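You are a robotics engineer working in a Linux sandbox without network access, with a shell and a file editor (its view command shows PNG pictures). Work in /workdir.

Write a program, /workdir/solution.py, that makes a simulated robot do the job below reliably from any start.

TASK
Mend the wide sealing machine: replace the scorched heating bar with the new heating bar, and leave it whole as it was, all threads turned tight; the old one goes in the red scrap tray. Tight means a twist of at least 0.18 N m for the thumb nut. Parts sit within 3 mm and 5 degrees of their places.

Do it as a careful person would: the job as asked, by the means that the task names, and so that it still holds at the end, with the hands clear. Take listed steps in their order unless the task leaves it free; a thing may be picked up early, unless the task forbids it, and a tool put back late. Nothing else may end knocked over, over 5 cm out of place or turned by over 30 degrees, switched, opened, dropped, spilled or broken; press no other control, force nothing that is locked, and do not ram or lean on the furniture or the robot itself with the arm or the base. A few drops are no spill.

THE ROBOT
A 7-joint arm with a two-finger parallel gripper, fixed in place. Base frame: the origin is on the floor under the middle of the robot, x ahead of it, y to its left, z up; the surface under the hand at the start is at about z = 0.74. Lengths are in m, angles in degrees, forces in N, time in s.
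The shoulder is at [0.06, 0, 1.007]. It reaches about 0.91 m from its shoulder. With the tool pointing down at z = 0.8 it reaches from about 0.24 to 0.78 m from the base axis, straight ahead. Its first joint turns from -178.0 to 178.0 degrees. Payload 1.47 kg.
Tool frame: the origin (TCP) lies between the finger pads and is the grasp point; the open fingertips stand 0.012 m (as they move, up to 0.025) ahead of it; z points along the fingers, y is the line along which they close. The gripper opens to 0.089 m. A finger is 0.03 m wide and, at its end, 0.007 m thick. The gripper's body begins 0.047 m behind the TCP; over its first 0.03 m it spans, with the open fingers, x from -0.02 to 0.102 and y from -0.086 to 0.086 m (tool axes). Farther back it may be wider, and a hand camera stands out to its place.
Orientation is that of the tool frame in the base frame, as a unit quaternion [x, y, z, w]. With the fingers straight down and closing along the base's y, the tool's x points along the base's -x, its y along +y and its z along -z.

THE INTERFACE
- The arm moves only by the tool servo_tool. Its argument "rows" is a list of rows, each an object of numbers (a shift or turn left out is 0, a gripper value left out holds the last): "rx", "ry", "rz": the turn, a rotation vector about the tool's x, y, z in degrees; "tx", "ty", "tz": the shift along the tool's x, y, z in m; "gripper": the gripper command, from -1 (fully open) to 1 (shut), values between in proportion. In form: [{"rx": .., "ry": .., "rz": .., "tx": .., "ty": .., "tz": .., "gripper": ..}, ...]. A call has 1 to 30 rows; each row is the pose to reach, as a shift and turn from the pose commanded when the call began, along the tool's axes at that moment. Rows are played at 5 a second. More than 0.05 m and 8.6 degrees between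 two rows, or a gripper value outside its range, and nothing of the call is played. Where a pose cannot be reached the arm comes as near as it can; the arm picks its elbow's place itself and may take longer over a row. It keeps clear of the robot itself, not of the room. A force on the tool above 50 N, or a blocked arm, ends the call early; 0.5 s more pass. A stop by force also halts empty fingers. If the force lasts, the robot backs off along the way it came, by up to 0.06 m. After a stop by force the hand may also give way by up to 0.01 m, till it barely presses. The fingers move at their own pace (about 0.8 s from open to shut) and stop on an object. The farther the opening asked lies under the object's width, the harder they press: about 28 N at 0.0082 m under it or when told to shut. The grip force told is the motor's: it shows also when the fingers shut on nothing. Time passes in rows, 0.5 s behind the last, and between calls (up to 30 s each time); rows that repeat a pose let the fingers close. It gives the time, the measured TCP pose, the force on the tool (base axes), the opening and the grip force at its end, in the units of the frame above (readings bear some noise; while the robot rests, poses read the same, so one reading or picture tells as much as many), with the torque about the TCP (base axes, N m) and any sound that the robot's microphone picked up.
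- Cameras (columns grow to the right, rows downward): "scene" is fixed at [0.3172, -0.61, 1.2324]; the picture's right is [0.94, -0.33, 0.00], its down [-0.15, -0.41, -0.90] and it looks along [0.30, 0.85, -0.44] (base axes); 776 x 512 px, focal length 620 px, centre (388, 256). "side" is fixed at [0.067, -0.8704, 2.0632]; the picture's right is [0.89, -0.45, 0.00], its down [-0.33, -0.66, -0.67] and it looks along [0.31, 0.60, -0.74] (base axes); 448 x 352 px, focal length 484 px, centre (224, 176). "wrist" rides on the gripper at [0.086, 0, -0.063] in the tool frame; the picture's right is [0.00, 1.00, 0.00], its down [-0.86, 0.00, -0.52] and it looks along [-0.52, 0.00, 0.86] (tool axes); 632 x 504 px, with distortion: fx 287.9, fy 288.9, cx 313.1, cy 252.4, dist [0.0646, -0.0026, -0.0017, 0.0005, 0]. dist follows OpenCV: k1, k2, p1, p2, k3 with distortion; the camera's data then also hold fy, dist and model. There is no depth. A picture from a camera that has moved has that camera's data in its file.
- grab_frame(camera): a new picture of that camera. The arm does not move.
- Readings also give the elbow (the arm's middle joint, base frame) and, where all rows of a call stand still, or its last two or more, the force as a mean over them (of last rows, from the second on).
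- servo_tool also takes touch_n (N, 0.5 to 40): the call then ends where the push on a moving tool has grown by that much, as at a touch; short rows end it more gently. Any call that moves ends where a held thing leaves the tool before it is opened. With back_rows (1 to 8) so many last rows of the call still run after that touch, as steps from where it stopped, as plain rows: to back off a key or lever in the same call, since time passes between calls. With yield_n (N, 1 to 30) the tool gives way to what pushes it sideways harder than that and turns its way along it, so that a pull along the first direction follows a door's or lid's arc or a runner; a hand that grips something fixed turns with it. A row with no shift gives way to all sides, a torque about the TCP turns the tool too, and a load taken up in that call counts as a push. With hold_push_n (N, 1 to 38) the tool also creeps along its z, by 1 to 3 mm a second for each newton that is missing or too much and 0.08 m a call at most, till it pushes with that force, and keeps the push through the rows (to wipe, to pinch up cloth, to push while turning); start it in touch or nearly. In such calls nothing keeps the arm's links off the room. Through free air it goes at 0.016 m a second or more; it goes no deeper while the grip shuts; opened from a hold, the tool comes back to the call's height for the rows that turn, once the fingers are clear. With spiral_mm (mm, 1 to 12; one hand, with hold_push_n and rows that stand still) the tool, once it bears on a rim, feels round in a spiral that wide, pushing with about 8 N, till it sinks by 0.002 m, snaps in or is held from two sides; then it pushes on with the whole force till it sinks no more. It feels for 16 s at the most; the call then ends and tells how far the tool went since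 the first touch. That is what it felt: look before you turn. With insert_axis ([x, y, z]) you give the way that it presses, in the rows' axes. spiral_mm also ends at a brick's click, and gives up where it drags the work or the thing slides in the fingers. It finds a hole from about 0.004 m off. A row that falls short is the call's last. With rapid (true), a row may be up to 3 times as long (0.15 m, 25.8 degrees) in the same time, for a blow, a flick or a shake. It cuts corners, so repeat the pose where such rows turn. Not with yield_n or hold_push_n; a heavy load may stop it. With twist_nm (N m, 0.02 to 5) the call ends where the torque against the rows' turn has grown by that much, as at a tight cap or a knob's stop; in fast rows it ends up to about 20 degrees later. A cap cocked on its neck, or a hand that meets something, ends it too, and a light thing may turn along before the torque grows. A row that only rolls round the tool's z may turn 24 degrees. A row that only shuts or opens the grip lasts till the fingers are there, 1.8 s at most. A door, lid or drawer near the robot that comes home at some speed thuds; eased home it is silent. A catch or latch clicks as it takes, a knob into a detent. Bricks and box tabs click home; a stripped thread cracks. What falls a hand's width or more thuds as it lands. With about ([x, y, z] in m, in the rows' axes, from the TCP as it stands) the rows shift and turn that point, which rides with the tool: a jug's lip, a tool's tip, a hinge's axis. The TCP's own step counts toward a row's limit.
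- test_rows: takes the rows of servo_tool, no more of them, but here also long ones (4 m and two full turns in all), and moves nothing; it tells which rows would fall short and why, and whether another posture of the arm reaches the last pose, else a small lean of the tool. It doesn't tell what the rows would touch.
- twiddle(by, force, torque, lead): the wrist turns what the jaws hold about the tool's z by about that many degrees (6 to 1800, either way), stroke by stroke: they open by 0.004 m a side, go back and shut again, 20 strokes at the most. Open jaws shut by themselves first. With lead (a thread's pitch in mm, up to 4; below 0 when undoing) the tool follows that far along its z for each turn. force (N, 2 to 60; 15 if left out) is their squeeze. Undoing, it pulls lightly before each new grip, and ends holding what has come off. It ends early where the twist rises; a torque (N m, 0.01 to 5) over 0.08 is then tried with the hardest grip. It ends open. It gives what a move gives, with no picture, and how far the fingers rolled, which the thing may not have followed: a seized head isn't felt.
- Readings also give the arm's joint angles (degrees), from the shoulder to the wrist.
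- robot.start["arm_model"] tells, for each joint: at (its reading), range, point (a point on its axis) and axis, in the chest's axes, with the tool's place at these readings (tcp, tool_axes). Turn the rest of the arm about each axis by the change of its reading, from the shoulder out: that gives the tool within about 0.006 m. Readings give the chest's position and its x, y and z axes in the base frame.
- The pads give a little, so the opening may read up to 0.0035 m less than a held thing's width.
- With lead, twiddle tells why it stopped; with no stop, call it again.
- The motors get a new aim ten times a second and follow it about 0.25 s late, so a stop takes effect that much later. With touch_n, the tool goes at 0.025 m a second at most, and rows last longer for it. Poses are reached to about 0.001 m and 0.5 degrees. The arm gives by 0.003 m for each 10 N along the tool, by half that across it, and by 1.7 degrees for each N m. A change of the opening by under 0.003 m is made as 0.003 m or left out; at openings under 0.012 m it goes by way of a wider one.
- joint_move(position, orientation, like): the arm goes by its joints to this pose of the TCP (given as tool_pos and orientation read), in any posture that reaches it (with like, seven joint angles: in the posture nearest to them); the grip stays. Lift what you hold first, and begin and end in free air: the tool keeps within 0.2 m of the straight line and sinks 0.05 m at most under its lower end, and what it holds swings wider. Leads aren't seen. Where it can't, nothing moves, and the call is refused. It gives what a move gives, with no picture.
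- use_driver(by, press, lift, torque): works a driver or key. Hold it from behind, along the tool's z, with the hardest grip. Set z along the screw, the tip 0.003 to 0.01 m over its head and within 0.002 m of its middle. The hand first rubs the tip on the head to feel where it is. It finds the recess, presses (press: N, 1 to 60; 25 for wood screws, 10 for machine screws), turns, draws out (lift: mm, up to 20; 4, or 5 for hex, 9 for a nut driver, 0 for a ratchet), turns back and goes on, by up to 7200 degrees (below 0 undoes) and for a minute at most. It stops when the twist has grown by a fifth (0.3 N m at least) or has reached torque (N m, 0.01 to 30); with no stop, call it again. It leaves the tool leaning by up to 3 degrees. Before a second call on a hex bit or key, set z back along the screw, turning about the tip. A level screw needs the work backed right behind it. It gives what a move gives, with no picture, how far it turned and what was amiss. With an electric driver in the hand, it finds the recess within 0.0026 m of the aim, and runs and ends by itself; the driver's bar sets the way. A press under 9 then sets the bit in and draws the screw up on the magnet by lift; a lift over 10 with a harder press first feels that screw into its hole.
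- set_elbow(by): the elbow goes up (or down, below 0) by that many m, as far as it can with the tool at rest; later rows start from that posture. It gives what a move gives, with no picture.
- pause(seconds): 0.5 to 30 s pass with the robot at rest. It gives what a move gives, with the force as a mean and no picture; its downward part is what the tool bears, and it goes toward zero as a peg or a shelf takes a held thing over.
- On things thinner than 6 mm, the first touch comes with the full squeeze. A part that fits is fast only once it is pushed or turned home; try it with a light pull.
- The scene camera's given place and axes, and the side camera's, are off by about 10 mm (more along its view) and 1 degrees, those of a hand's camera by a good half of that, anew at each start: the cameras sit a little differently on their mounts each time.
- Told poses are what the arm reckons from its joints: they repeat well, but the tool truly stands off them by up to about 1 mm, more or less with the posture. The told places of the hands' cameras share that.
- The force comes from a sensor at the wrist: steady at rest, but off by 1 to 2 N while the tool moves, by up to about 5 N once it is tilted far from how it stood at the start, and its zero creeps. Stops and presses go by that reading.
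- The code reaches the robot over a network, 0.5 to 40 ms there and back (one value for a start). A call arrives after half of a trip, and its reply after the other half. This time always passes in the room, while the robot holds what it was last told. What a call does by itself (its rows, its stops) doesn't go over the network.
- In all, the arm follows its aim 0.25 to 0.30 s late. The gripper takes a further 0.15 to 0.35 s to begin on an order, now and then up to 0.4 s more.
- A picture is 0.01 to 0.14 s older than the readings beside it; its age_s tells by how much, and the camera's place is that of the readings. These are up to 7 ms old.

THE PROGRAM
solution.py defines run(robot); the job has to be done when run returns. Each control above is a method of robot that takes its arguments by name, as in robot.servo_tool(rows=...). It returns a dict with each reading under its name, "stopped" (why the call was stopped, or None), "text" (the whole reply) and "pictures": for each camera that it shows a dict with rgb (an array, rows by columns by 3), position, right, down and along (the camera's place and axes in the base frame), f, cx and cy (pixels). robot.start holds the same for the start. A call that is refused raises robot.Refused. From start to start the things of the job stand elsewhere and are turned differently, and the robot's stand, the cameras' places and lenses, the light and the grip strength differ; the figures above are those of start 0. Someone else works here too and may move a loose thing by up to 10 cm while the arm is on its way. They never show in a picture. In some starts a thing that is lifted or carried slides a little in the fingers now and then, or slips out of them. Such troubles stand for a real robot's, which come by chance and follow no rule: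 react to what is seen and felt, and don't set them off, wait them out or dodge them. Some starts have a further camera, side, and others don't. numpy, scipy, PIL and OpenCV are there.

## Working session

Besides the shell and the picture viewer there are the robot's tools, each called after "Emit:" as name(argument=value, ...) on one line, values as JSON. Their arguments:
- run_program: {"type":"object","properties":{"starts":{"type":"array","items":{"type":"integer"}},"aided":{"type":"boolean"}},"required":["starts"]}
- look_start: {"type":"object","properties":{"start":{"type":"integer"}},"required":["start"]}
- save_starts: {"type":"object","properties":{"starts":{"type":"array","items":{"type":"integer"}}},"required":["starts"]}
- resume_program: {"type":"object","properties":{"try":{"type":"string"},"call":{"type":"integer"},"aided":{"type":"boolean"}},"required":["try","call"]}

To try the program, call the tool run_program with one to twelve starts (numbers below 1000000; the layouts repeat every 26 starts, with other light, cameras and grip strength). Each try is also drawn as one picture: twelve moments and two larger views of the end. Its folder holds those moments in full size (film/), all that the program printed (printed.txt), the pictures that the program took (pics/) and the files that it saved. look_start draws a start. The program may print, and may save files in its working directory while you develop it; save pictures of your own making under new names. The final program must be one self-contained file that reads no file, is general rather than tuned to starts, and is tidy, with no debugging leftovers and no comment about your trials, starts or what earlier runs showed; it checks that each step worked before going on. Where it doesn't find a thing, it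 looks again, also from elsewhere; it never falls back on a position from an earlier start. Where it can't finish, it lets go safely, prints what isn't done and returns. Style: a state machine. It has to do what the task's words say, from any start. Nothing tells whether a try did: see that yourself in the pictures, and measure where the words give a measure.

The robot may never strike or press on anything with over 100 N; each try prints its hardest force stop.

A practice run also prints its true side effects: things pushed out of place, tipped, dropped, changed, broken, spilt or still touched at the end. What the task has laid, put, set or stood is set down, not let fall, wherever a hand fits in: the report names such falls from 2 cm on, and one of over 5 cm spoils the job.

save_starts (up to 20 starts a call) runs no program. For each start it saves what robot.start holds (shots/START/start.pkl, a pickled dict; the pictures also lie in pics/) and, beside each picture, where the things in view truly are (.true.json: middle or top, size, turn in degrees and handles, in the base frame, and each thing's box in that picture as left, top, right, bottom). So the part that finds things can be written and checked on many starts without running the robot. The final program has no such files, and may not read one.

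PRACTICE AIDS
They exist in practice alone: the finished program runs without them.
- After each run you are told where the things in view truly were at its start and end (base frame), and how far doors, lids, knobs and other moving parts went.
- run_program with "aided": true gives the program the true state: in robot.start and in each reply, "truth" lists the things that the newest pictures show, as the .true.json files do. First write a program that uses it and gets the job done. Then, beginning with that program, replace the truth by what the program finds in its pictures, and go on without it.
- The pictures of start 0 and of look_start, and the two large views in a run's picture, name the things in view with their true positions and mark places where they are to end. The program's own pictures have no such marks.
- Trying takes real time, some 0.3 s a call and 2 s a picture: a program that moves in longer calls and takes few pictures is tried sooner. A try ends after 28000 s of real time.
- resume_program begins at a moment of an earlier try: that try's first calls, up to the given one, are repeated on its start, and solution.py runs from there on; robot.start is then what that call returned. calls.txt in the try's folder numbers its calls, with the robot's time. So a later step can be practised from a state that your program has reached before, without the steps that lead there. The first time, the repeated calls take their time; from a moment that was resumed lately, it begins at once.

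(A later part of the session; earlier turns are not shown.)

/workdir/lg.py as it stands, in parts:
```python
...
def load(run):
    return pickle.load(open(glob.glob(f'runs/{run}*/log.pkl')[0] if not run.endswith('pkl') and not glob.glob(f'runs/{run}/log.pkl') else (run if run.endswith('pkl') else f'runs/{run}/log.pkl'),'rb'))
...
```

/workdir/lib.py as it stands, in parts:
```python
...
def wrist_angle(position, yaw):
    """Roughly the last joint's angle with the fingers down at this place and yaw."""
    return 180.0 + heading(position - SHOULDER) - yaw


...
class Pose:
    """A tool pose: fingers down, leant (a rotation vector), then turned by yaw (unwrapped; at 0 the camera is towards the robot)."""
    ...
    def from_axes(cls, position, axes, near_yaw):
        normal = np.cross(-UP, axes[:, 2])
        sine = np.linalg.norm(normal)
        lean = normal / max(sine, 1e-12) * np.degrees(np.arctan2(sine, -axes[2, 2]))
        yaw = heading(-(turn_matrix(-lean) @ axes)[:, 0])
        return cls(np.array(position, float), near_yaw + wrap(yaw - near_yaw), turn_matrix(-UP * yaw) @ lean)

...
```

```bash
cd /workdir; sed -n 401,800p src/c_job.py
```

```text
        raise Failed("the thumb nut turns without getting tight")

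    def snug_nut(self):
        """Turns the nut on in small steps, reading the twist at rest, and lets go with the twist still on."""
        arm = self.arm
        last, first = self.stroke()
        arm.play(self.new_hold(first))
        zero, most = arm.twist, 0.0
        arm.play([(arm.aim, 0.0)])
        while most < TIGHT and arm.aim.yaw > last + 8:
            self.screw(arm.aim.yaw - np.clip((TIGHT - arm.twist + zero) / 0.025, 3.0, 8.0), 4.0, rest=2)
            most = max(most, arm.twist - zero)
            if first - arm.aim.yaw > 40 and most < 0.08:
                return self.tighten_nut
        arm.release(NUT_OPENING)
        if most < TIGHT_ENOUGH:
            raise Failed("the thumb nut isn't tight yet")
        if self.lifts[self.stud] > 0.002:
            self.nuts[self.stud] = "on"
            raise Failed("the thumb nut binds before it is home")
        print(f"Thumb nut {self.stud + 1} is tight at {most:.2f} N m.")
        self.nuts[self.stud] = "tight"
        arm.go(self.nut_pose(arm.aim.yaw).shifted(UP * 0.04))
        return self.next_step

    # ------------------------------------------------------------------ loose nuts

    def free_spot(self, view, wanted, span=0.0):
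        """A bare spot in front of the machine, near a wanted one and bare for a span along the machine; and its merit."""
        patch = Patch(view, wanted, 0.27, 0.003, np.c_[self.machine.along, self.machine.back, UP])
        room = cv2.distanceTransform(np.pad(patch.shows("table").astype(np.uint8), 1), cv2.DIST_L2, 3)[1:-1, 1:-1] * patch.grain
        room = np.min([np.roll(room, -round(shift / patch.grain), axis=1) for shift in np.linspace(0.0, span, 7)], axis=0)
        merit = np.minimum(room, 0.045) - 0.1 * np.linalg.norm(patch.points - wanted, axis=-1)
        merit[((patch.points - wanted) @ self.machine.back > 0.004) | (room < 0.03)] = -np.inf
        return patch.points[np.unravel_index(merit.argmax(), merit.shape)], merit.max()

    def lift_nut(self):
        if not self.arm.feel_to(self.arm.aim.at_height(self.table + NUT_CARRY + NUT_HEIGHT + NUT_GRIP), 8):
            raise Failed("the thumb nut is caught on something")

    def set_nut_down(self, spot, yaw, free_way=None):
        """Takes the lifted nut to a spot and sets it down there."""
        arm = self.arm
        rest = Pose(spot + UP * (NUT_HEIGHT + NUT_GRIP), yaw)
        self.carry(rest.shifted(UP * NUT_CARRY), 0.07)
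        arm.go(rest.shifted(UP * 0.014), 0.02)
        arm.feel_to(rest.shifted(-UP * 0.003), 3.5)
        arm.release(NUT_OPENING)
        arm.go(rest.shifted(UP * 0.04), 0.02)
        self.stray, self.nut_spot = spot + UP * NUT_HEIGHT / 2, (spot, free_way)

    def park_nut(self):
        """Stands the held nut in front of the machine."""
        wanted, yaw = self.machine.point(PARKING, 0.07 * (2 * self.stud - 1), 0), self.machine.yaw + 90 + 180 * self.stud
        self.lift_nut()
        self.carry(Pose(wanted + UP * (NUT_CARRY + NUT_HEIGHT + NUT_GRIP), yaw), 0.07)
        spot, merit = self.free_spot(self.look(), wanted)
        if np.isinf(merit):
            raise Failed("there is no room to set a thumb nut down")
        self.set_nut_down(spot, yaw)
        return self.find_nut

    def nut_in(self, view, near, search, least):
        """The stray nut, if it shows near the line of sight to a point; or None."""
        known = self.parked + [top for top, state in zip(self.machine.tops, self.nuts) if state != "off"]
        best, best_score = None, least
        for support in (0.0, BAR_HEIGHT, DECK, SEAT + BAR_HEIGHT, SEAT + BAR_HEIGHT + THREAD):
            nut, score = fit_nut(view, near, self.table + support, search)
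            if nut and all(gap(nut.centre, other) > 0.02 for other in known):
                score -= 4.0 * abs(support - self.machine.height_at(nut.centre))
                if score > best_score:
                    best, best_score = nut, score
        return best

    def examine(self, place):
        """Looks straight down on a place from near; tells whether the stray nut lies there."""
        above = np.r_[place[:2], self.table + 0.13 + self.machine.height_at(place)]
        yaws = self.arm.aim.yaw + np.arange(-330, 331, 30)
        poses = [Pose(above + 0.07 * level(yaw), yaw) for yaw in yaws]
        pose = min(poses, key=lambda p: self.awkwardness(p) + 0.001 * abs(p.yaw - self.arm.aim.yaw))
        if self.awkwardness(pose) > 5:
            return False
        self.approach(pose.reachable(), 0.06)
        self.nut_view = self.look()
        self.nut = self.nut_in(self.nut_view, place, 0.02, 0.74)
        if self.nut and self.nut.upright:
            self.nut = told_by_bore(self.nut_view, self.nut)
        return self.nut is not None

    def find_nut(self):
        """Looks for a loose nut that isn't parked, first where one was last."""
        if self.examine(self.stray):
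            return self.sort_nut
        for view, spot in self.search(self.stray):
            knobs = dark_knobs(view, np.r_[spot[:2], self.table + 0.012], 0.3)
            for knob in sorted(filter(view.clear_of_fingers, knobs), key=lambda k: gap(k, self.stray)):
                nut = self.nut_in(view, knob, 0.012, 0.7)
                if nut and self.examine(nut.centre):
                    return self.sort_nut
        raise Failed("a thumb nut wasn't found")

    def sort_nut(self):
        """Decides what the found nut needs: nothing, a turn towards upright, or a better place first."""
        nut = self.nut
        self.stray = nut.centre
        if self.nut_spot and gap(nut.centre, self.nut_spot[0]) < 0.015 and nut.support < self.table + DECK:
            free_way = self.nut_spot[1]
            if nut.upright:
                self.parked.append(np.r_[nut.centre[:2], self.table + NUT_HEIGHT])
                self.nut_spot = None
                return self.next_step
            if free_way is not None and (not nut.on_side or level(heading(nut.axis)) @ free_way > 0.9):
                return self.turn_nut
        return self.move_nut

    def turning_place(self):
        """A spot where a nut can be turned over, and the way in which the table is free for the hand's camera."""
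        wanted = self.machine.point(PARKING, 0, 0)
        view = self.look_over(wanted, self.machine.yaw + 180, 0.33)
        places = [(*self.free_spot(view, wanted, 0.12 * side), side * self.machine.along) for side in (-1, 1)]
        spot, merit, free_way = max(places, key=lambda place: place[1])
        if np.isinf(merit):
            raise Failed("there is no room to turn a thumb nut over")
        return spot, free_way

    def move_nut(self):
        """Takes the stray nut as it lies, to be parked or to be turned over."""
        nut, view = self.nut, self.nut_view
        position = np.r_[nut.centre[:2], nut.support + NUT_HEIGHT + NUT_GRIP]
        yaws = heading(nut.axis) + np.array([0, 180]) if nut.on_side else np.arange(0, 360, 15)
        poses = [Pose(position, y) for yaw in yaws for y in wrist_yaws(position, yaw)]
        pose = min(poses, key=lambda p: self.crowding(view, p, NUT_OPENING) + self.awkwardness(p) + 0.001 * abs(p.yaw - 180))
        if self.hemmed_in(pose):
            self.hemmed = nut.centre + UP * (nut.centre[2] - nut.support)
            return self.drag_clear
        if self.awkwardness(pose) > 5:
            raise Failed("a thumb nut lies out of reach")
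        spot, free_way = (None, None) if nut.upright else self.turning_place()
        self.approach(pose.shifted(UP * 0.03), NUT_OPENING)
        self.reach_round(pose)
        self.arm.take(2 * NUT_RADIUS)
        if nut.upright:
            return self.park_nut
        self.lift_nut()
        yaw = heading(free_way) + pose.yaw - heading(nut.axis) if nut.on_side else heading(-free_way)
        self.set_nut_down(spot, wrist_yaws(spot, yaw)[0], free_way)
        return self.find_nut

    def turn_nut(self):
        """Turns the nut from upside down onto its side, or from there to upright."""
        arm, nut = self.arm, self.nut
        yaw = wrist_yaws(nut.centre, heading(-(nut.axis if nut.on_side else self.nut_spot[1])))[0]
        before, after = nut.centre[2] - self.table, NUT_HEIGHT / 2 if nut.on_side else NUT_RADIUS
        first = -min(0.4 * nut.tilt, 32.0)
        last = first + min(nut.tilt, 80.0)

        def pinch(height, tip):
            pose = Pose.tipped(np.r_[nut.centre[:2], self.table + height], yaw, tip)
            return pose.shifted(-pose.axes @ NUT_PINCH)

        def swing(height, start, end):
            arm.play([(pinch(height, tip), None) for tip in np.r_[np.linspace(start, end, 11), end]])

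        self.approach(pinch(before + 0.04, 0), NUT_OPENING)
        swing(before + 0.04, 0, first)
        self.reach_round(pinch(before, first))
        arm.take(2 * NUT_RADIUS)
        arm.go(pinch(before + 0.015, first), 0.008)
        swing(before + 0.015, first, last)
        arm.feel_to(pinch(after - 0.002, last), 4)
        arm.release(NUT_OPENING)
        arm.go(pinch(after + 0.04, last), 0.01)
        swing(after + 0.04, last, 0)
        return self.find_nut

    def held_bore(self):
        """The top of the held nut's bore in the tool's axes, taken to be as deep in the fingers as at first; or None."""
        view, pose = self.look(), self.arm.pose
        bore = find_hole(view, pose.position + pose.axes @ self.nut_in_hand, 0.008, BORE_RADIUS, "nut")
        return None if bore is None else pose.axes.T @ (bore - pose.position)

    def take_nut(self):
        """Takes the parked nut that is nearest to the present stud."""
        arm = self.arm
        self.parked.sort(key=lambda top: -gap(top, self.machine.tops[self.stud]))
        self.stray = top = self.parked.pop()
        yaw = self.machine.yaw + 90 + 180 * self.stud
        self.approach(Pose(top + UP * 0.04, yaw), NUT_OPENING)
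        top = find_hole(self.look(), top, 0.008, BORE_RADIUS, "nut")
        if top is None or gap(top, self.stray) > 0.003:
            raise Failed("a thumb nut has gone from its place")
        self.reach_round(Pose(top + UP * NUT_GRIP, yaw))
        arm.take(2 * NUT_RADIUS)
        self.nut_in_hand = arm.pose.axes.T @ (top - arm.pose.position)
        bore = self.held_bore()
        if bore is None:
            raise Failed("the thumb nut doesn't stand straight in the fingers")
        self.nut_in_hand = bore
        return self.start_nut

    # ------------------------------------------------------------------ the bars

    @property
    def sleeve(self):
        """The sleeve of the bar whose turn it is."""
        return "gold" if self.scrapped else "scorched"

    def seat(self):
        """A bar in its place on the machine."""
        return Bar.lying(self.machine.point(0, 0, SEAT + BAR_HEIGHT), self.machine.along)

    def destination(self):
        """The bar whose turn it is, at carrying height over where it is to go."""
        return (self.seat() if self.scrapped else Bar.lying(*self.tray)).at_height(self.table + BAR_CARRY + BAR_HEIGHT)

    def best_way(self, grip, target):
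        """The easier way round of putting a bar, held so, at a target: its cost, the bar as it then lies, and the tool's pose."""
        ways = []
        for lying in (target, target.reversed()):
            pose = grip.pose_for(lying)
            for yaw in wrist_yaws(pose.position, pose.yaw):
                turned = replace(pose, yaw=yaw)
                ways.append((self.awkwardness(turned) + 0.001 * abs(yaw - grip.pose.yaw), lying, turned))
        return min(ways, key=lambda way: way[0])

    def choose_grip(self, view, bar):
        """The freest way of holding a bar that also gets it to its destination."""
        target, grips = self.destination(), []
        for lying, offset, tip in product((bar, bar.reversed()), np.arange(0.02, 0.081, 0.005), (0, -8, 8, -15, 15, -22, 22)):
            axes = lying.axes * [1.0, -1.0, -1.0] @ turn_matrix([0.0, tip, 0.0])
            pose = Pose.from_axes(lying.point(offset, 0, BAR_GRIP) + 0.00015 * abs(tip) * UP, axes, 180.0)
            for yaw in wrist_yaws(pose.position, pose.yaw):
                grip = Grip(lying, replace(pose, yaw=yaw))
                cost = 10.0 * abs(offset - BAR_OFFSET) + 0.03 * abs(tip) + self.crowding(view, grip.pose, BAR_OPENING)
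                cost += self.awkwardness(grip.pose) + self.awkwardness(grip.pose.at_height(target.centre[2] + BAR_GRIP))
                grips.append((cost + self.best_way(grip, target)[0], grip))
        return min(grips, key=lambda grip: grip[0])[1]

    def take_bar(self):
        """Finds the bar whose turn it is, takes it and lifts it clear."""
        arm = self.arm
        if not self.scrapped:
            self.locate_tray()
        bar, view = self.locate_bar(self.sleeve, self.bars[self.sleeve].centre)
        self.bars[self.sleeve] = bar
        loose, grip = bar.distance(self.seat()) > 1e-6, self.choose_grip(view, bar)
        if self.hemmed_in(grip.pose) and not self.scrapped and self.in_tray(bar):
            self.scrapped = True
            return self.next_step
        if self.hemmed_in(grip.pose) and self.machine.inside(bar.centre) < 0:
            self.hemmed = grip.pose.position - UP * BAR_GRIP
            return self.drag_clear
        self.approach(grip.pose.shifted(UP * 0.075).reachable(), BAR_OPENING)
        for height in (0.025, 0.0):
            if loose:
                bar = fit_bar(self.look(), grip.bar, self.sleeve)
                if bar is None or bar.distance(grip.bar) > 0.015:
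                    raise Failed("the heating bar isn't where it was")
                grip = Grip(bar, grip.pose_for(bar))
            self.reach_round(grip.pose.shifted(UP * height))
        arm.take(BAR_WIDTH)
        self.grip, self.blocked = Grip(grip.bar, arm.pose), []
        if not arm.feel_to(arm.aim.shifted(UP * (STUD_TIP - SEAT + 0.012)), 10):
            raise Failed("the heating bar is caught on something")
        return self.seat_new_bar if self.scrapped else self.scrap_old_bar

    def held_bar(self, view=None):
        """The held bar's pose now, from a new picture."""
        view, pose = view or self.look(), self.arm.pose
        bar = fit_bar(view, self.grip.bar_at(pose), self.sleeve, 0.03, pose.position)
        if bar is None:
            raise Failed("the heating bar doesn't show in the fingers")
        self.grip = Grip(bar, pose)
        return bar

    def carry_bar(self, short=0.0):
        """Takes the held bar over its destination, or so far towards the camera from it; returns how it is to lie there."""
        offset = gap(self.held_bar().centre, self.arm.pose.position)
        _, target, pose = self.best_way(self.grip, self.destination())
        self.carry(pose.shifted(short * target.axes[:, 0]).reachable(), 0.07 + offset)
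        return target

    def let_bar_go(self):
        arm = self.arm
        self.bars[self.sleeve], self.grip = self.grip.bar_at(arm.pose), None
        arm.release(BAR_OPENING)
        arm.go(arm.aim.shifted(UP * 0.05).reachable(), 0.02)

    def scrap_old_bar(self):
        arm = self.arm
        for _ in range(4):
            target = self.carry_bar(short=0.05)
            view = self.look()
            self.held_bar(view)
            self.tray = find_tray(view, self.tray[0], 0.3, least=0.1) or self.tray
            if min(target.distance(way) for way in (self.destination(), self.destination().reversed())) > 0.012:
                continue
            rest = self.grip.pose_for(target.at_height(self.table + TRAY_FLOOR + BAR_HEIGHT)).reachable()
            arm.go(self.grip.pose_for(target).reachable(), 0.025)
            arm.go(rest.shifted(UP * (TRAY_RIM + 0.01)).reachable(), 0.02)
            if arm.feel_to(rest.shifted(-UP * 0.003), 5, slack=0.012):
                self.let_bar_go()
                self.scrapped = self.old_bar_in_tray()
                if not self.scrapped:
                    raise Failed("the old bar doesn't lie in the tray")
                return self.next_step
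        raise Failed("the old bar doesn't go down into the tray")

    def in_tray(self, bar):
        ends = (np.array([bar.point(s * BAR_LENGTH / 2) for s in (-1, 1)]) - self.tray[0]) @ Bar.lying(*self.tray).axes
        return bool((abs(ends[:, :2]) < [TRAY_LENGTH / 2 + 0.003, TRAY_WIDTH / 2]).all() and (ends[:, 2] < 0.002).all())

    def old_bar_in_tray(self):
        view = self.locate_tray()
        bar = self.bar_in(view, self.tray[0], "scorched")
        self.bars["scorched"] = bar or self.bars["scorched"]
        return bar is not None and self.in_tray(bar)

    def line_up(self, target):
        """Brings the held bar to a pose, as nearly as the joints allow; each try comes from the same side."""
        arm = self.arm
        bias, twist = np.zeros(3), 0.0
        for tolerance in np.linspace(0.0005, 0.001, 6):
            goal = self.grip.pose_for(target)
            goal = replace(goal, position=goal.position + bias, yaw=goal.yaw + twist)
            arm.go(replace(goal, position=goal.position + [-0.003, 0.003, 0.004], yaw=goal.yaw + 1.5), 0.01)
            arm.play([(goal, None)] * 2)
            bar = self.held_bar()
            if bar.distance(target) < 0.0015 and all(gap(bar.point(s), target.point(s)) < tolerance for s in (-HOLE_OFFSET, HOLE_OFFSET)):
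                return
            reached, wanted = arm.pose, self.grip.pose_for(target)
            bias = np.clip(bias + 0.7 * (wanted.position - reached.position), -0.002, 0.002)
            twist = np.clip(twist + 0.7 * (wanted.yaw - reached.yaw), -1.0, 1.0)

    def seat_new_bar(self):
        """Gets both holes of the held bar over the studs' tips."""
        arm = self.arm
        target = self.carry_bar()
        self.held_bar()
        on_tips = self.table + STUD_TIP + BAR_HEIGHT
        for along, across in ((0, 0), (0, 0), (0.001, 0), (-0.001, 0), (0, 0.001), (0, -0.001)):
            self.line_up(Bar(target.point(along, across), target.axes).at_height(on_tips + 0.003))
            start = arm.aim
            arm.glide(start.shifted(-UP * 0.009), 0.0015, touch_n=10)
            bar = self.held_bar()
            if all(bar.point(s)[2] < on_tips - 0.003 for s in (-HOLE_OFFSET, HOLE_OFFSET)):
                return self.lower_new_bar
            arm.go(start.shifted(UP * 0.008), 0.004)
            self.held_bar()
        raise Failed("the new bar doesn't go on the studs")

    def lower_new_bar(self):
        """Slides the bar down the studs, lets go, and looks whether it is home."""
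        arm, bar = self.arm, self.grip.bar
        seat = min((self.seat(), self.seat().reversed()), key=bar.distance)
        arm.feel_to(arm.aim.shifted(UP * (seat.centre[2] - bar.centre[2] - 0.003)), 6)
        self.let_bar_go()
        arm.go(Pose(seat.point(BAR_OFFSET, 0, 0.09), arm.aim.yaw))
        bar = fit_bar(self.look(), seat, "gold")
        if bar is None or bar.distance(seat) > 0.003:
            raise Failed("the new bar isn't home")
        self.seated = True
        return self.next_step


def run(robot):
    Job(robot).run()
```

```bash
cd /workdir; cat src/z_dev.py; cat z_stress.py; cat mk.sh; cat mv.py; cat rs.py; cat sh.py
```

```text
# ---- development wrapper
import pickle as _pk, time as _tm, os as _os, traceback as _tb, base64 as _b64, copy as _copy
class _Spy:
    def __init__(s,robot):
        s.r=robot; s.start=robot.start if 'tool_pos' in robot.start else robot.pause(seconds=0.5); s.Refused=robot.Refused; s.n=0; s.log=[]; s.truth=robot.start.get('truth',[]); s.job=None; s.reply=robot.start
    def servo_tool(s,**kw):
        s.n+=1; L=s.reply=s.r.servo_tool(**kw); s.truth=L.get('truth',s.truth)
        known={'stopped','text','time_s','tool_pos','orientation','ft_force','ft_torque','grip_width','finger_force','joint angles','elbow','chest position','chest axes','truth','pictures','mean force',"joints allow a turn about the tool's z of",'the tool went since the first touch'}
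        extra={k:v for k,v in L.items() if k not in known and not k.startswith('stopped')}
        st=L['stopped']
        if extra or (st and not any(w in st for w in ('as much as was asked','amount asked','sank and bears'))): print('   !!',s.n,L['time_s'],L['tool_pos'],L['grip_width'],(st or '')[:70],extra or '')
        s.log.append(('move',s.n,{k:v for k,v in L.items() if k not in('pictures','text')},{k:v for k,v in kw.items() if k!='rows'}))
        return L
    def grab_frame(s,**kw):
        s.n+=1; L=s.r.grab_frame(**kw); s.truth=L.get('truth',s.truth)
        p=dict(L['pictures'][kw['camera']]); p['png']=cv2.imencode('.png',p.pop('rgb'))[1]
        import sys
        f=sys._getframe(1); names=[]
        while f and len(names)<5: names.append(f.f_code.co_name); f=f.f_back
        s.log.append(('pic',s.n,p,names,L.get('truth'),s.job.mount.copy(),s.job.table_colour,s.job.machine and s.job.machine.tops.copy()))
        return L
    def __getattr__(s,k):
        s.n+=1; return getattr(s.r,k)
_STATES='find_machine calibrate survey undo_nut park_nut find_nut move_nut turn_nut take_nut start_nut tighten_nut snug_nut take_bar scrap_old_bar seat_new_bar lower_new_bar inspect recover drag_clear'.split()
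def _enc(o):
    if isinstance(o,(Pose,Bar,Grip,Nut,Machine)): return ('@',type(o).__name__,{k:_enc(v) for k,v in vars(o).items()})
    if isinstance(o,View): return None
    if isinstance(o,dict): return {k:_enc(v) for k,v in o.items()}
    if isinstance(o,(list,tuple)): return type(o)(_enc(v) for v in o)
    return _copy.deepcopy(o)
def _dec(o):
    if isinstance(o,tuple) and len(o)==3 and isinstance(o[0],str) and o[0]=='@': return globals()[o[1]](**{k:_dec(v) for k,v in o[2].items()})
    if isinstance(o,dict): return {k:_dec(v) for k,v in o.items()}
    if isinstance(o,(list,tuple)): return type(o)(_dec(v) for v in o)
    return o
def _snap(job):
    return _enc({'job':{k:v for k,v in vars(job).items() if k not in ('robot','arm') and not callable(v)},'arm':{k:v for k,v in vars(job.arm).items() if k not in ('robot',)} | {'reply':{k:v for k,v in job.arm.reply.items() if k not in ('pictures','text')}}})
def _restore(job,spy,blob):
    n,name,d=_pk.loads(_b64.b64decode(blob)); d=_dec(d)
    vars(job).update(d['job']); vars(job.arm).update(d['arm']); spy.n=n
    return name
def run(robot):
    t0=_tm.time()
    spy=_Spy(robot); job=Job(spy); spy.job=job; spy.line=[]
    np.set_printoptions(suppress=True,linewidth=200)
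    for n in _STATES:
        def mk(f,n=n):
            def g(*a,**k):
                spy.log.append(('state',spy.n,n,_snap(job))); spy.line.append(f'{n}@{spy.n}')
                return f(*a,**k)
            g.__name__=n; return g
        setattr(job,n,mk(getattr(job,n)))
    try:
        _dev(job,spy)
    except Exception:
        print(_tb.format_exc())
    _pk.dump(spy.log,open('log.pkl','wb'))
    open('states.txt','w').write(' '.join(spy.line)+'\n')
    print('real',round(_tm.time()-t0),'calls',spy.n,'sim',spy.reply.get('time_s'))
def _first(job,name):
    orig=job.next_step; todo=[getattr(job,name)]
    def next_step():
        return todo.pop() if todo else orig()
    job.next_step=next_step
def _dev(job,spy):
    job.run()

_SEED=1
_BUDGET={'scrap_old_bar':2,'seat_new_bar':2,'park_nut':1,'start_nut':2}
def _stress(job,spy):
    rng=np.random.default_rng(int(abs(np.sum(spy.start['tool_pos']))*1e4+np.sum(spy.start['pictures']['wrist']['rgb'][:9,:9])if 'pictures' in spy.start and spy.start['pictures'] else 0)+_SEED)
    budget=dict(_BUDGET); plan={'key':None}; orig=spy.servo_tool
    def servo(**kw):
        arm=job.arm; st=spy.line[-1].split('@')[0] if spy.line else ''
        if not arm.holding or budget.get(st,0)<=0 or len(kw)>1: return orig(**kw)
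        if plan['key']!=spy.line[-1]:
            plan.update(key=spy.line[-1],rows=0,T=rng.integers(2,48 if 'bar' in st else 16),back=rng.uniform(-0.085,0.0) if rng.random()<0.5 else None)
        rows=kw['rows']; last=arm.aim.position
        for k,r in enumerate(rows):
            p=arm.aim.position+arm.aim.axes@np.array([r['tx'],r['ty'],r['tz']]); plan['rows']+=1
            a,b=job.machine.local(last),job.machine.local(p); last=p
            hit=plan['rows']>=plan['T'] if plan['back'] is None else (a[0]-plan['back'])*(b[0]-plan['back'])<0 and abs(b[1])<0.3
            if hit and b[2]>0.07:
                budget[st]-=1; k=max(k-2,0); g=1-2*(arm.opening+0.012)/FULL_OPENING
                cut=[dict(x) for x in rows[:k+4]]
                for x in cut[k:]: x['gripper']=g
                orig(rows=cut)
                L=dict(orig(rows=[{'gripper':1.0},{}])); L['stopped']='the held thing left the tool'
                print('DROP',spy.n,st,job.machine.local(np.array(L['tool_pos'])).round(3))
                if L['grip_width']>0.008: L['stopped']=None; print('  (still held)')
                return L
        return orig(**kw)
    spy.servo_tool=servo
def _dev(job,spy):
    _stress(job,spy); job.run()
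#!/bin/bash
cd /workdir; cat src/a_base.py src/b_vision.py src/c_job.py > lib.py; cat lib.py src/z_dev.py "$@" > solution.py; python3 -m py_compile solution.py
import sys
from lg import *
L=load(sys.argv[1]); a,b=int(sys.argv[2]),int(sys.argv[3])
for e in L:
    if a<=e[1]<=b:
        if e[0]=='move':
            r=e[2]; pos=np.array(r['tool_pos']); p=Pose.from_axes(pos,Rotation.from_quat(r['orientation']).as_matrix(),wrist_angle(pos,r['joint angles'][6]))
            print(e[1],r['time_s'],pos,round(p.yaw,1),p.lean.round(1)[:2],'F',r['ft_force'],'T',r['ft_torque'],r['grip_width'],e[3] or '',(r['stopped'] or '')[:45])
        elif e[0]=='state': print('==',e[2])
        else:
            print(e[1],'pic',e[3][2:4],[(t['name'][:5],t['centre'],t['yaw'],t['tilt']) for t in (e[4] or []) if t['name'] in sys.argv[4:]])
# rs.py RUN CALL[:state] ... : builds a dev solution that restores the job's state at those moments
import sys,pickle,base64,os
from lg import load
blobs={}
for spec in sys.argv[1:]:
    run,n,*name=spec.split(':'); L=load(run)
    e=[e for e in L if e[0]=='state' and e[1]==int(n) and (not name or e[2]==name[0])][-1]
    r=e[3]['arm']['reply']; key=(round(float(r['time_s']),1),tuple(round(float(x),3) for x in r['tool_pos']))
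    blobs[key]=base64.b64encode(pickle.dumps((e[1],e[2],e[3]))).decode(); print(run,e[1],e[2],key)
open('/tmp/rs_extra.py','w').write(f'''
_BLOBS={blobs!r}
_HOOK=lambda job,spy:None
def _dev(job,spy):
    r=spy.start
    key=min(_BLOBS,key=lambda k:abs(k[0]-r.get('time_s',k[0]))*0.01+np.linalg.norm(np.array(k[1])-r.get('tool_pos',k[1])))
    _first(job,_restore(job,spy,_BLOBS[key])); _HOOK(job,spy)
    job.run()
''')
os.system('./mk.sh /tmp/rs_extra.py '+os.environ.get('EXTRA',''))
import sys,os
from lg import *
ims=[]
for spec in sys.argv[3:]:
    run,ns=spec.split(':'); L=load(run); ns=[int(n) for n in ns.split(',')]
    for e in L:
        if e[0]=='pic' and e[1] in ns:
            f=f'v/k{run.split("start")[1]}_{e[1]}.png'; save(view(e),f); ims.append(f)
os.system(f'python3 mont.py v/m.png {sys.argv[1]} {sys.argv[2]} '+' '.join(ims))
```

```bash
cd /workdir; cat lg.py; head -c 1500 runs/022_start111/printed.txt; cat > jt.py <<'E'
import sys
from lg import *
L=load(sys.argv[1]); a,b=int(sys.argv[2]),int(sys.argv[3])
for e in L:
    if a<=e[1]<=b:
        if e[0]=='move':
            r=e[2]; pos=np.array(r['tool_pos']); p=Pose.from_axes(pos,Rotation.from_quat(r['orientation']).as_matrix(),wrist_angle(pos,r['joint angles'][6]))
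            print(e[1],pos.round(3),round(p.yaw),p.lean.round()[:2],np.round(r['joint angles']).astype(int),np.round(r['elbow'],2),(r['stopped'] or '')[:60])
        elif e[0]=='state': print('==',e[2])
E
python3 jt.py 022_start111 0 40
```

```text
import pickle,cv2,numpy as np,glob,importlib
import lib
from lib import *
np.set_printoptions(suppress=True,linewidth=200)
def load(run):
    return pickle.load(open(glob.glob(f'runs/{run}*/log.pkl')[0] if not run.endswith('pkl') and not glob.glob(f'runs/{run}/log.pkl') else (run if run.endswith('pkl') else f'runs/{run}/log.pkl'),'rb'))
def view(e):
    p=dict(e[2]); p['rgb']=cv2.imdecode(p['png'],1)
    return View(p,e[5],e[6])
def pose_before(L,e):
    last=None
    for x in L:
        if x is e: break
        if x[0]=='move': last=x[2]
    pos=np.array(last['tool_pos']); 
    return Pose.from_axes(pos,Rotation.from_quat(last['orientation']).as_matrix(),wrist_angle(pos,last['joint angles'][6]))
def save(v,name):
    cv2.imwrite(name,v.rgb[...,::-1].astype(np.uint8))
   !! 16 20.8 [0.632, 0.2108, 1.0179] 0.06  {'out of reach, approached as far as the arm can': 'row 6 (row 6: joint 1 at its end (1 is at the shoulder); short by 0.011 m and 3.0 degrees)'}
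calibrate: the arm didn't get to [0.632 0.221 1.019] (None)
   !! 19 23.4 [0.6322, 0.2085, 1.0265] 0.06  {'out of reach, approached as far as the arm can': 'row 1 (row 1: joint 1 at its end (1 is at the shoulder); short by 0.009 m and 0.0 degrees)'}
   !! 34 38.7 [0.633, 0.2115, 1.0176] 0.06  {'out of reach, approached as far as the arm can': 'row 6 (row 6: joint 1 at its end (1 is at the shoulder); short by 0.011 m and 3.0 degrees)'}
calibrate: the arm didn't get to [0.633 0.223 1.018] (None)
   !! 37 41.3 [0.6323, 0.2107, 1.0212] 0.06  {'out of reach, approached as far as the arm can': 'row 1 (row 1: joint 1 at its end (1 is at the shoulder); short by 0.013 m and 0.0 degrees)'}
   !! 52 56.7 [0.6338, 0.2105, 1.0176] 0.06  {'out of reach, approached as far as the arm can': 'row 6 (row 6: joint 1 at its end (1 is at the shoulder); short by 0.012 m and 3.0 degrees)'}
calibrate: the arm didn't get to [0.633 0.222 1.018] (None)
   !! 55 59.3 [0.633, 0.2105, 1.0214] 0.06  {'out of reach, approached as far as the arm can': 'row 1 (row 1: joint 1 at its end (1 is at the shoulder); short by 0.013 m and 0.0 degrees)'}
   !! 70 74.5 [0.6318, 0.2137, 1.0187] 0.06  {'out of reach, approached as far as the arm can': 'row 6 (row 6: joint 1 at its end (1 is at the shoulder); short by 0.01 m and 3.0 degre== find_machine
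1 [0.392 0.007 1.1  ] 360 [0. 0.] [  83  -56  -46  118  -38  104 -137] [ 0.07 -0.22  1.2 ] 
2 [0.55 0.11 1.1 ] 270 [ 0. -0.] [ 127  -16 -103   88  -16   88  -66] [ 0.16 -0.04  1.28] 
4 [0.55 0.05 1.1 ] 90 [ 0. -0.] [ 132   -6 -123   91   -5   86  100] [ 0.13 -0.01  1.3 ] 
== calibrate
6 [0.627 0.144 0.996] 90 [0. 0.] [ 156  -31 -128   82  -24   79  120] [ 0.24 -0.03  1.24] 
8 [0.63  0.147 0.983] 90 [0. 0.] [ 158  -31 -130   83  -24   77  119] [ 0.24 -0.03  1.24] 
9 [0.63  0.148 0.875] 90 [0. 0.] [ 158  -37 -134   94  -29   62  123] [ 0.26 -0.04  1.22] 
11 [0.63  0.147 0.982] 90 [0. 0.] [ 158  -31 -130   84  -24   76  119] [ 0.24 -0.03  1.24] 
12 [0.631 0.062 0.983] 90 [ -0. -20.] [ 134  -30 -123   92   -6   68   99] [ 0.21 -0.09  1.25] 
13 [0.631 0.062 0.979] 90 [ -0. -20.] [ 134  -31 -123   92   -6   68   99] [ 0.21 -0.09  1.25] 
15 [0.632 0.062 1.019] 90 [ -0. -20.] [ 134  -30 -121   86   -6   74  100] [ 0.21 -0.09  1.25] 
16 [0.632 0.211 1.018] 90 [ 0. 17.] [ 175  -56 -102   53  -69  114  135] [0.31 0.03 1.16] 
17 [0.632 0.211 1.018] 90 [ 0. 17.] [ 175  -56 -102   53  -69  114  135] [0.31 0.03 1.16] 
== recover
18 [0.632 0.211 1.018] 90 [ 0. 17.] [ 175  -56 -102   53  -69  114  135] [0.31 0.03 1.16] 
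19 [0.632 0.208 1.026] 89 [ 0. 17.] [176 -59 -95  51 -75 118 135] [0.32 0.03 1.15] 
20 [0.633 0.209 0.982] 89 [ 0. -0.] [155 -66 -85  73 -68 102 142] [ 0.32 -0.06  1.13] 
== find_machine
21 [0.632 0.208 1.101] 89 [ 0. -0.] [171 -56 -88  45 -65 115 132] [0.31 0.01 1.17] 
22 [0.55 0.05 1.1 ] 90 [-0.  0.] [126 -60 -64  86 -59 114 136] [ 0.24 -0.17  1.17] 
== calibrate
24 [0.627 0.144 0.996] 89 [-0. -0.] [145 -65 -81  79 -67 103 139] [ 0.31 -0.11  1.14] 
26 [0.63  0.148 0.983] 89 [-0. -0.] [145 -66 -82  79 -68 102 139] [ 0.31 -0.11  1.13] 
27 [0.631 0.147 0.875] 90 [0. 0.] [142 -75 -87  90 -75  93 142] [ 0.31 -0.13  1.09] 
29 [0.63  0.148 0.983] 90 [-0. -0.] [146 -67 -81  79 -69 102 139] [ 0.31 -0.11  1.13] 
30 [0.632 0.062 0.983] 90 [ -0. -20.] [126 -79 -72  87 -63  95 130] [ 0.27 -0.2   1.08] 
31 [0.632 0.063 0.979] 90 [ -0. -20.] [126 -79 -73  87 -63  95 130] [ 0.27 -0.2   1.08] 
33 [0.632 0.063 1.019] 90 [  0. -20.] [128 -75 -71  82 -60  98 130] [ 0.27 -0.19  1.1 ] 
34 [0.633 0.212 1.018] 89 [ 0. 17.] [175 -60 -96  52 -74 117 136] [0.32 0.03 1.15] 
35 [0.633 0.212 1.018] 89 [ 0. 17.] [176 -60 -96  52 -74 117 136] [0.32 0.03 1.15] 
== recover
36 [0.633 0.212 1.018] 89 [ 0. 17.] [175 -60 -96  52 -74 117 136] [0.32 0.03 1.15] 
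37 [0.632 0.211 1.021] 89 [ 0. 17.] [175 -60 -93  52 -77 118 136] [0.32 0.03 1.15] 
38 [0.632 0.21  0.982] 89 [-0.  0.] [156 -67 -83  73 -70 103 143] [ 0.32 -0.06  1.13] 
== find_machine
39 [0.632 0.211 1.101] 89 [-0.  0.] [171 -57 -84  45 -70 116 133] [0.31 0.01 1.17] 
40 [0.55  0.051 1.1  ] 90 [-0.  0.] [127 -62 -63  86 -61 116 137] [ 0.25 -0.17  1.16] 
```

```bash
cd /workdir; python3 - <<'E'
import pickle,numpy as np
np.set_printoptions(suppress=True,precision=3,linewidth=200)
for s in range(0,40):
    d=pickle.load(open(f'shots/{s}/start.pkl','rb'))
    if s==0:
        print(d['arm_model']); print(d['text'][:1500])
    print(s,np.round(d['tool_pos'],2),np.round(d['joint angles']),np.round(d['elbow'],2))
E
```

```text
{'at': [35.13, -6.9, -7.83, 108.67, -1.0, 78.1, -152.48], 'range': [[-175.0, 175.0], [-116.0, 118.0], [-175.0, 175.0], [-3.0, 181.0], [-175.0, 175.0], [-95.0, 178.0], [-175.0, 175.0]], 'point': [[0.06, 0.0, 0.0], [0.06, 0.0, 0.0], [0.0312, -0.0202, 0.2909], [0.0776, 0.0036, 0.2971], [0.3894, 0.1649, 0.3027], [0.3894, 0.1649, 0.3027], [0.4569, 0.2001, 0.2058]], 'axis': [[0.0, 0.0, 1.0], [-0.5755, 0.8178, 0.0], [-0.0982, -0.0691, 0.9928], [-0.4596, 0.888, 0.0163], [0.8677, 0.4528, -0.2051], [-0.4628, 0.8865, -0.0007], [0.0013, -0.0001, -1.0]], 'slides': [False, False, False, False, False, False, False], 'tcp': [0.4571, 0.2001, 0.056], 'tool_axes': [[-1.0, -0.0009, -0.0013], [-0.0009, 1.0, -0.0001], [0.0013, -0.0001, -1.0]]}
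time_s: 0.0
tool_pos: [0.457, 0.2004, 1.0632]
orientation: [-0.001, 1.0, 0.0, 0.001]
ft_force: [0.0, 0.0, 0.0]
ft_torque: [0.0, 0.0, 0.0]
grip_width: 0.0887
finger_force: 0.1
joint angles: [35.1, -6.9, -7.8, 108.7, -1.0, 78.1, -152.5]
elbow: [0.0779, 0.004, 1.3039]
chest position: [0.0001, 0.0, 1.0069]
chest axes: [[1.0, 0.0004, 0.0], [-0.0004, 1.0, 0.0], [0.0, 0.0, 1.0]]
0 [0.46 0.2  1.06] [  35.   -7.   -8.  109.   -1.   78. -152.] [0.08 0.   1.3 ]
1 [ 0.4  -0.24  1.06] [-40. -13.   4. 116.   1.  77. 144.] [0.05 0.01 1.3 ]
2 [0.42 0.25 1.03] [  35.   -7.    0.  113.    0.   73. -145.] [0.08 0.01 1.3 ]
3 [ 0.34 -0.26  1.12] [-33. -18.  -8. 110.  -2.  88. 139.] [0.02 0.02 1.3 ]
4 [ 0.42 -0.31  1.03] [-39.  -1.  -2. 108.   0.  73. 139.] [ 0.1  -0.03  1.3 ]
5 [0.38 0.38 1.1 ] [  49.    3.    1.   92.   -0.   85. -130.] [0.1  0.05 1.3 ]
6 [ 0.41 -0.05  1.07] [-85. -49.  50. 120.  35.  95. 137.] [0.08 0.2  1.23]
7 [0.25 0.43 1.08] [  65.   -2.    1.  101.    0.   81. -114.] [0.08 0.04 1.3 ]
8 [0.2  0.35 1.08] [  69.  -19.   -0.  118.   -0.   82. -111.] [ 0.04 -0.04  1.3 ]
9 [0.31 0.32 1.05] [  51.  -13.    1.  117.    0.   77. -128.] [ 0.05 -0.01  1.3 ]
10 [ 0.45 -0.1   1.05] [-42. -16.  24. 118.   7.  77. 160.] [0.05 0.04 1.3 ]
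11 [0.43 0.25 1.06] [  34.   -8.    0.  110.    0.   77. -146.] [0.07 0.01 1.3 ]
12 [ 0.39 -0.22  1.06] [-41. -16.   6. 117.   2.  78. 145.] [0.04 0.02 1.3 ]
13 [ 0.43 -0.16  1.11] [-46. -14.  19. 108.   5.  86. 152.] [0.06 0.03 1.3 ]
14 [0.43 0.24 1.1 ] [  35.   -7.   -1.  104.   -0.   84. -146.] [0.07 0.01 1.3 ]
15 [ 0.44 -0.07  1.12] [-40. -18.  24. 108.   7.  88. 163.] [0.04 0.05 1.3 ]
16 [0.3  0.32 1.02] [  52.  -16.    0.  124.    0.   72. -127.] [ 0.04 -0.02  1.3 ]
17 [ 0.39 -0.02  1.12] [  69.  -47.  -43.  115.  -31.  102. -150.] [ 0.03 -0.19  1.24]
18 [0.44 0.05 1.11] [  84.  -39.  -52.  111.  -29.   95. -144.] [ 0.08 -0.16  1.26]
19 [0.43 0.27 1.03] [  36.   -4.    0.  110.    0.   74. -144.] [0.09 0.02 1.3 ]
20 [0.48 0.22 1.05] [  26.   -1.    2.  104.    0.   76. -152.] [0.1  0.02 1.3 ]
21 [0.4  0.13 1.08] [  71.  -31.  -38.  120.  -18.   86. -141.] [ 0.05 -0.12  1.28]
22 [0.42 0.2  1.06] [  65.  -16.  -31.  115.   -8.   79. -143.] [ 0.07 -0.05  1.3 ]
23 [ 0.49 -0.12  1.02] [-59. -10.  41. 116.   7.  72. 159.] [0.08 0.03 1.3 ]
24 [ 0.46 -0.08  1.03] [-40. -16.  25. 121.   7.  74. 162.] [0.05 0.04 1.3 ]
25 [0.37 0.15 1.03] [  62.  -30.  -30.  131.  -15.   77. -141.] [ 0.03 -0.11  1.28]
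26 [0.38 0.11 1.04] [  67.  -35.  -37.  129.  -20.   81. -141.] [ 0.03 -0.14  1.27]
27 [ 0.45 -0.1   1.04] [-42. -16.  24. 120.   7.  75. 159.] [0.05 0.04 1.3 ]
28 [0.42 0.23 1.02] [  46.  -10.  -13.  119.   -2.   71. -146.] [ 0.07 -0.01  1.3 ]
29 [0.42 0.26 1.07] [  36.   -8.   -0.  108.    0.   79. -144.] [0.07 0.01 1.3 ]
30 [0.39 0.15 1.07] [  72.  -30.  -38.  122.  -18.   83. -139.] [ 0.06 -0.11  1.28]
31 [0.39 0.02 1.12] [  86.  -54.  -44.  115.  -36.  106. -136.] [ 0.08 -0.22  1.21]
32 [ 0.45 -0.13  1.05] [-44. -16.  23. 118.   6.  77. 156.] [0.05 0.04 1.3 ]
33 [0.37 0.38 1.12] [  50.    4.    1.   86.    0.   89. -129.] [0.11 0.06 1.3 ]
34 [ 0.4  -0.03  1.07] [-80. -51.  47. 122.  35.  97. 138.] [0.06 0.21 1.22]
35 [ 0.39 -0.02  1.1 ] [  80.  -57.  -46.  117.  -38.  106. -141.] [ 0.06 -0.23  1.2 ]
36 [0.39 0.34 1.12] [  46.   -0.    0.   92.    0.   88. -134.] [0.1  0.04 1.3 ]
37 [ 0.37 -0.27  1.07] [-37. -12.  -4. 114.  -1.  79. 140.] [0.05 0.   1.3 ]
38 [ 0.37 -0.16  1.11] [-97. -44.  44. 116.  29.  97. 122.] [0.12 0.17 1.25]
39 [0.39 0.02 1.12] [  85.  -54.  -45.  115.  -36.  106. -136.] [ 0.08 -0.22  1.21]
```

```bash
cd /workdir; cat > jt2.py <<'E'
import sys,glob
from lg import *
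for d in sorted(sum((glob.glob(f'runs/{p}*') for p in sys.argv[1:]),[])):
    try: L=load(d[5:])
    except Exception as e: continue
    J=np.array([e[2]['joint angles'] for e in L if e[0]=='move'])
    print(d[5:],'first',J[0].round().astype(int),'min',J.min(0).round().astype(int),'max',J.max(0).round().astype(int),'last',J[-1].round().astype(int)[:3])
E
python3 jt2.py 017 020 022
```

```text
017_start10 first [-42 -16  24 110   6  85 160] min [ -42  -53 -132   61  -52   24 -149] max [175  50  34 151  42  98 160] last [111 -35 -91]
017_start11 first [  34   -7    0  103    0   84 -146] min [ -29  -13  -32   53  -26   26 -158] max [ 34  44  40 141  38  88 151] last [ 11  16 -15]
017_start12 first [-41 -15   6 111   2  84 145] min [-142  -79   -7   63  -33   24 -174] max [ 18  42 137 151  81  99 161] last [-105  -45   85]
017_start13 first [-26   4  33  91  -2  86  97] min [ -81  -14   11   41  -57   29 -130] max [ 26  70 113 140  15 100 176] last [ 0 19 16]
017_start14 first [  35   -7   -1  103    0   84 -146] min [ -30  -25  -19   64  -32   24 -152] max [ 35  43  51 151  21  94 159] last [ 14   6 -11]
017_start15 first [-24   4  32  91  -2  86  98] min [-113  -53    7   41  -56   27 -125] max [ 29  62 124 150  60  98 169] last [-14  10  31]
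017_start16 first [  52  -16    1  111    0   84 -127] min [ -28  -22  -26   48  -33   24 -147] max [ 52  44  45 152  25  91 162] last [ 22   7 -13]
017_start17 first [ 67  10 -61  89   9  87 -84] min [  -3  -22  -63   44  -18   25 -147] max [ 76  47  24 154  22  92 162] last [ 46  10 -34]
017_start18 first [ 75  15 -73  88  14  88 -88] min [ -20  -53 -139   42  -51   24 -154] max [175  61  16 151  48  97 171] last [111 -33 -92]
017_start7 first [  64   -1    1   97    0   84 -114] min [   1   -4  -67   19  -19   13 -144] max [ 71  65  23 148  42 109 150] last [22 32 -8]
017_start8 first [  69  -19    0  114    0   85 -111] min [ -18  -19  -30   19  -40   32 -131] max [ 69  70  42 128  30 109 161] last [16 32  1]
017_start9 first [  51  -13    1  109    0   84 -128] min [-142  -62  -32   43  -50   24 -168] max [ 51  61 154 155  68  96 158] last [-1 16 11]
020_start1 first [-40 -12   4 108   1  84 144] min [ -41  -26  -20   48  -45   16 -142] max [ 27  44  49 157  21  91 166] last [5 7 4]
020_start19 first [  36   -4    0   99    0   84 -144] min [ -22  -21  -16   42  -36   24 -144] max [ 38  54  51 151  22  96 171] last [22  9 -8]
020_start2 first [  34   -6    0  102    0   84 -145] min [ -29  -25  -18   64  -31   24 -150] max [ 34  42  51 151  20  87 160] last [ 6  5 -3]
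020_start20 first [  26    0    2   96    0   85 -152] min [ -26   -2  -37   43  -30   31 -152] max [ 34  63  40 131  28  94 153] last [10 10 -6]
020_start21 first [  71  -31  -37  117  -18   89 -141] min [ -14  -31  -65   74  -20   24 -159] max [ 71  34  24 151  27  89 152] last [ 16   6 -19]
020_start22 first [  65  -16  -30  109   -8   85 -144] min [ -20  -27  -48   64  -26   22 -151] max [ 65  40  39 156  22  86 159] last [10  5 -7]
020_start23 first [-59  -9  39 103   6  84 160] min [ -98   -9   25   21  -78   36 -120] max [ 26  79 103 127   6 114 176] last [-13  40  48]
020_start24 first [-40 -16  24 110   6  85 163] min [ -95  -16    0   40  -58   33 -143] max [ 18  62 104 130   6  98 163] last [-12  26  13]
020_start25 first [  62  -29  -27  119  -13   88 -142] min [   9  -29  -70   42  -13   34 -154] max [ 65  59   2 130  45  95 140] last [ 32  30 -33]
020_start3 first [-7  4 13 91 -1 86 97] min [ -23  -23  -23   64  -23   24 -153] max [ 32  39  36 151  21  86 163] last [ 13   6 -10]
020_start34 first [-81 -49  45 118  33 100 139] min [-154  -77   45   27    3   50 -165] max [-81  -8 141 122  78 106 139] last [-123  -57  100]
020_start35 first [ 128  -15 -104   89  -15   88  -67] min [   5  -37 -124   43  -45   27 -170] max [170  49  10 142  49 100 151] last [ 23  17 -17]
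022_start101 first [-27   4  34  91  -2  86  98] min [-176  -71   28   -4  -65   38 -147] max [ 34  68 125 126  82 116 176] last [-109  -68   88]
022_start102 first [  80  -45  -43  119  -29   97 -137] min [  -8  -45 -125   41  -29   31 -173] max [105  86 -12 144  89 101 131] last [ 27  31 -40]
022_start103 first [-34 -12  -8 107  -2  84 138] min [-176  -76  -13   21  -46   30 -157] max [ 34  56 108 133  79 117 159] last [-171  -64   92]
022_start104 first [  86  -39  -45  116  -26   94 -134] min [-141  -51  -82   48  -54   -5 -167] max [ 86  52 151 165  63  97 162] last [-100  -40   89]
022_start105 first [ 23   6 -12  88   1  86 -78] min [-122  -39  -50   44  -36   -5 -163] max [ 34  49 142 162  68  95 164] last [10  6 -1]
022_start106 first [  64  -28  -29  118  -13   87 -142] min [ -31  -28  -47   44  -45   25 -162] max [ 64  49  79 151  48 103 159] last [-26  33  76]
022_start107 first [ 78  15 -76  89  15  88 -88] min [ -33  -97 -131   18 -126   24 -152] max [175  56  24 170  24 123 163] last [172 -61 -91]
022_start108 first [  79  -45  -50  114  -33   97 -145] min [ -16  -45 -141   40  -33   62 -145] max [123 118 -50 166 108 136 126] last [ 100   78 -120]
022_start109 first [-44 -11  19 106   4  84 154] min [-176  -71   18   -4  -54   33 -146] max [ 28  62 129 128  87 116 169] last [-108  -69   87]
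022_start110 first [ 26   6 -14  89   2  86 -78] min [-125  -31  -23   20  -57   24 -152] max [ 43  72 134 152  21 108 163] last [28 46 37]
022_start111 first [  83  -56  -46  118  -38  104 -137] min [  83  -85 -134   43  -82   62 -137] max [176  -6 -46 118  -5 121 144] last [156 -71 -78]
022_start112 first [  42   -2    0   98    0   85 -138] min [   3   -2  -49   28  -41   34 -138] max [ 68  58  18 127  29 105 149] last [ 54  12 -19]
```

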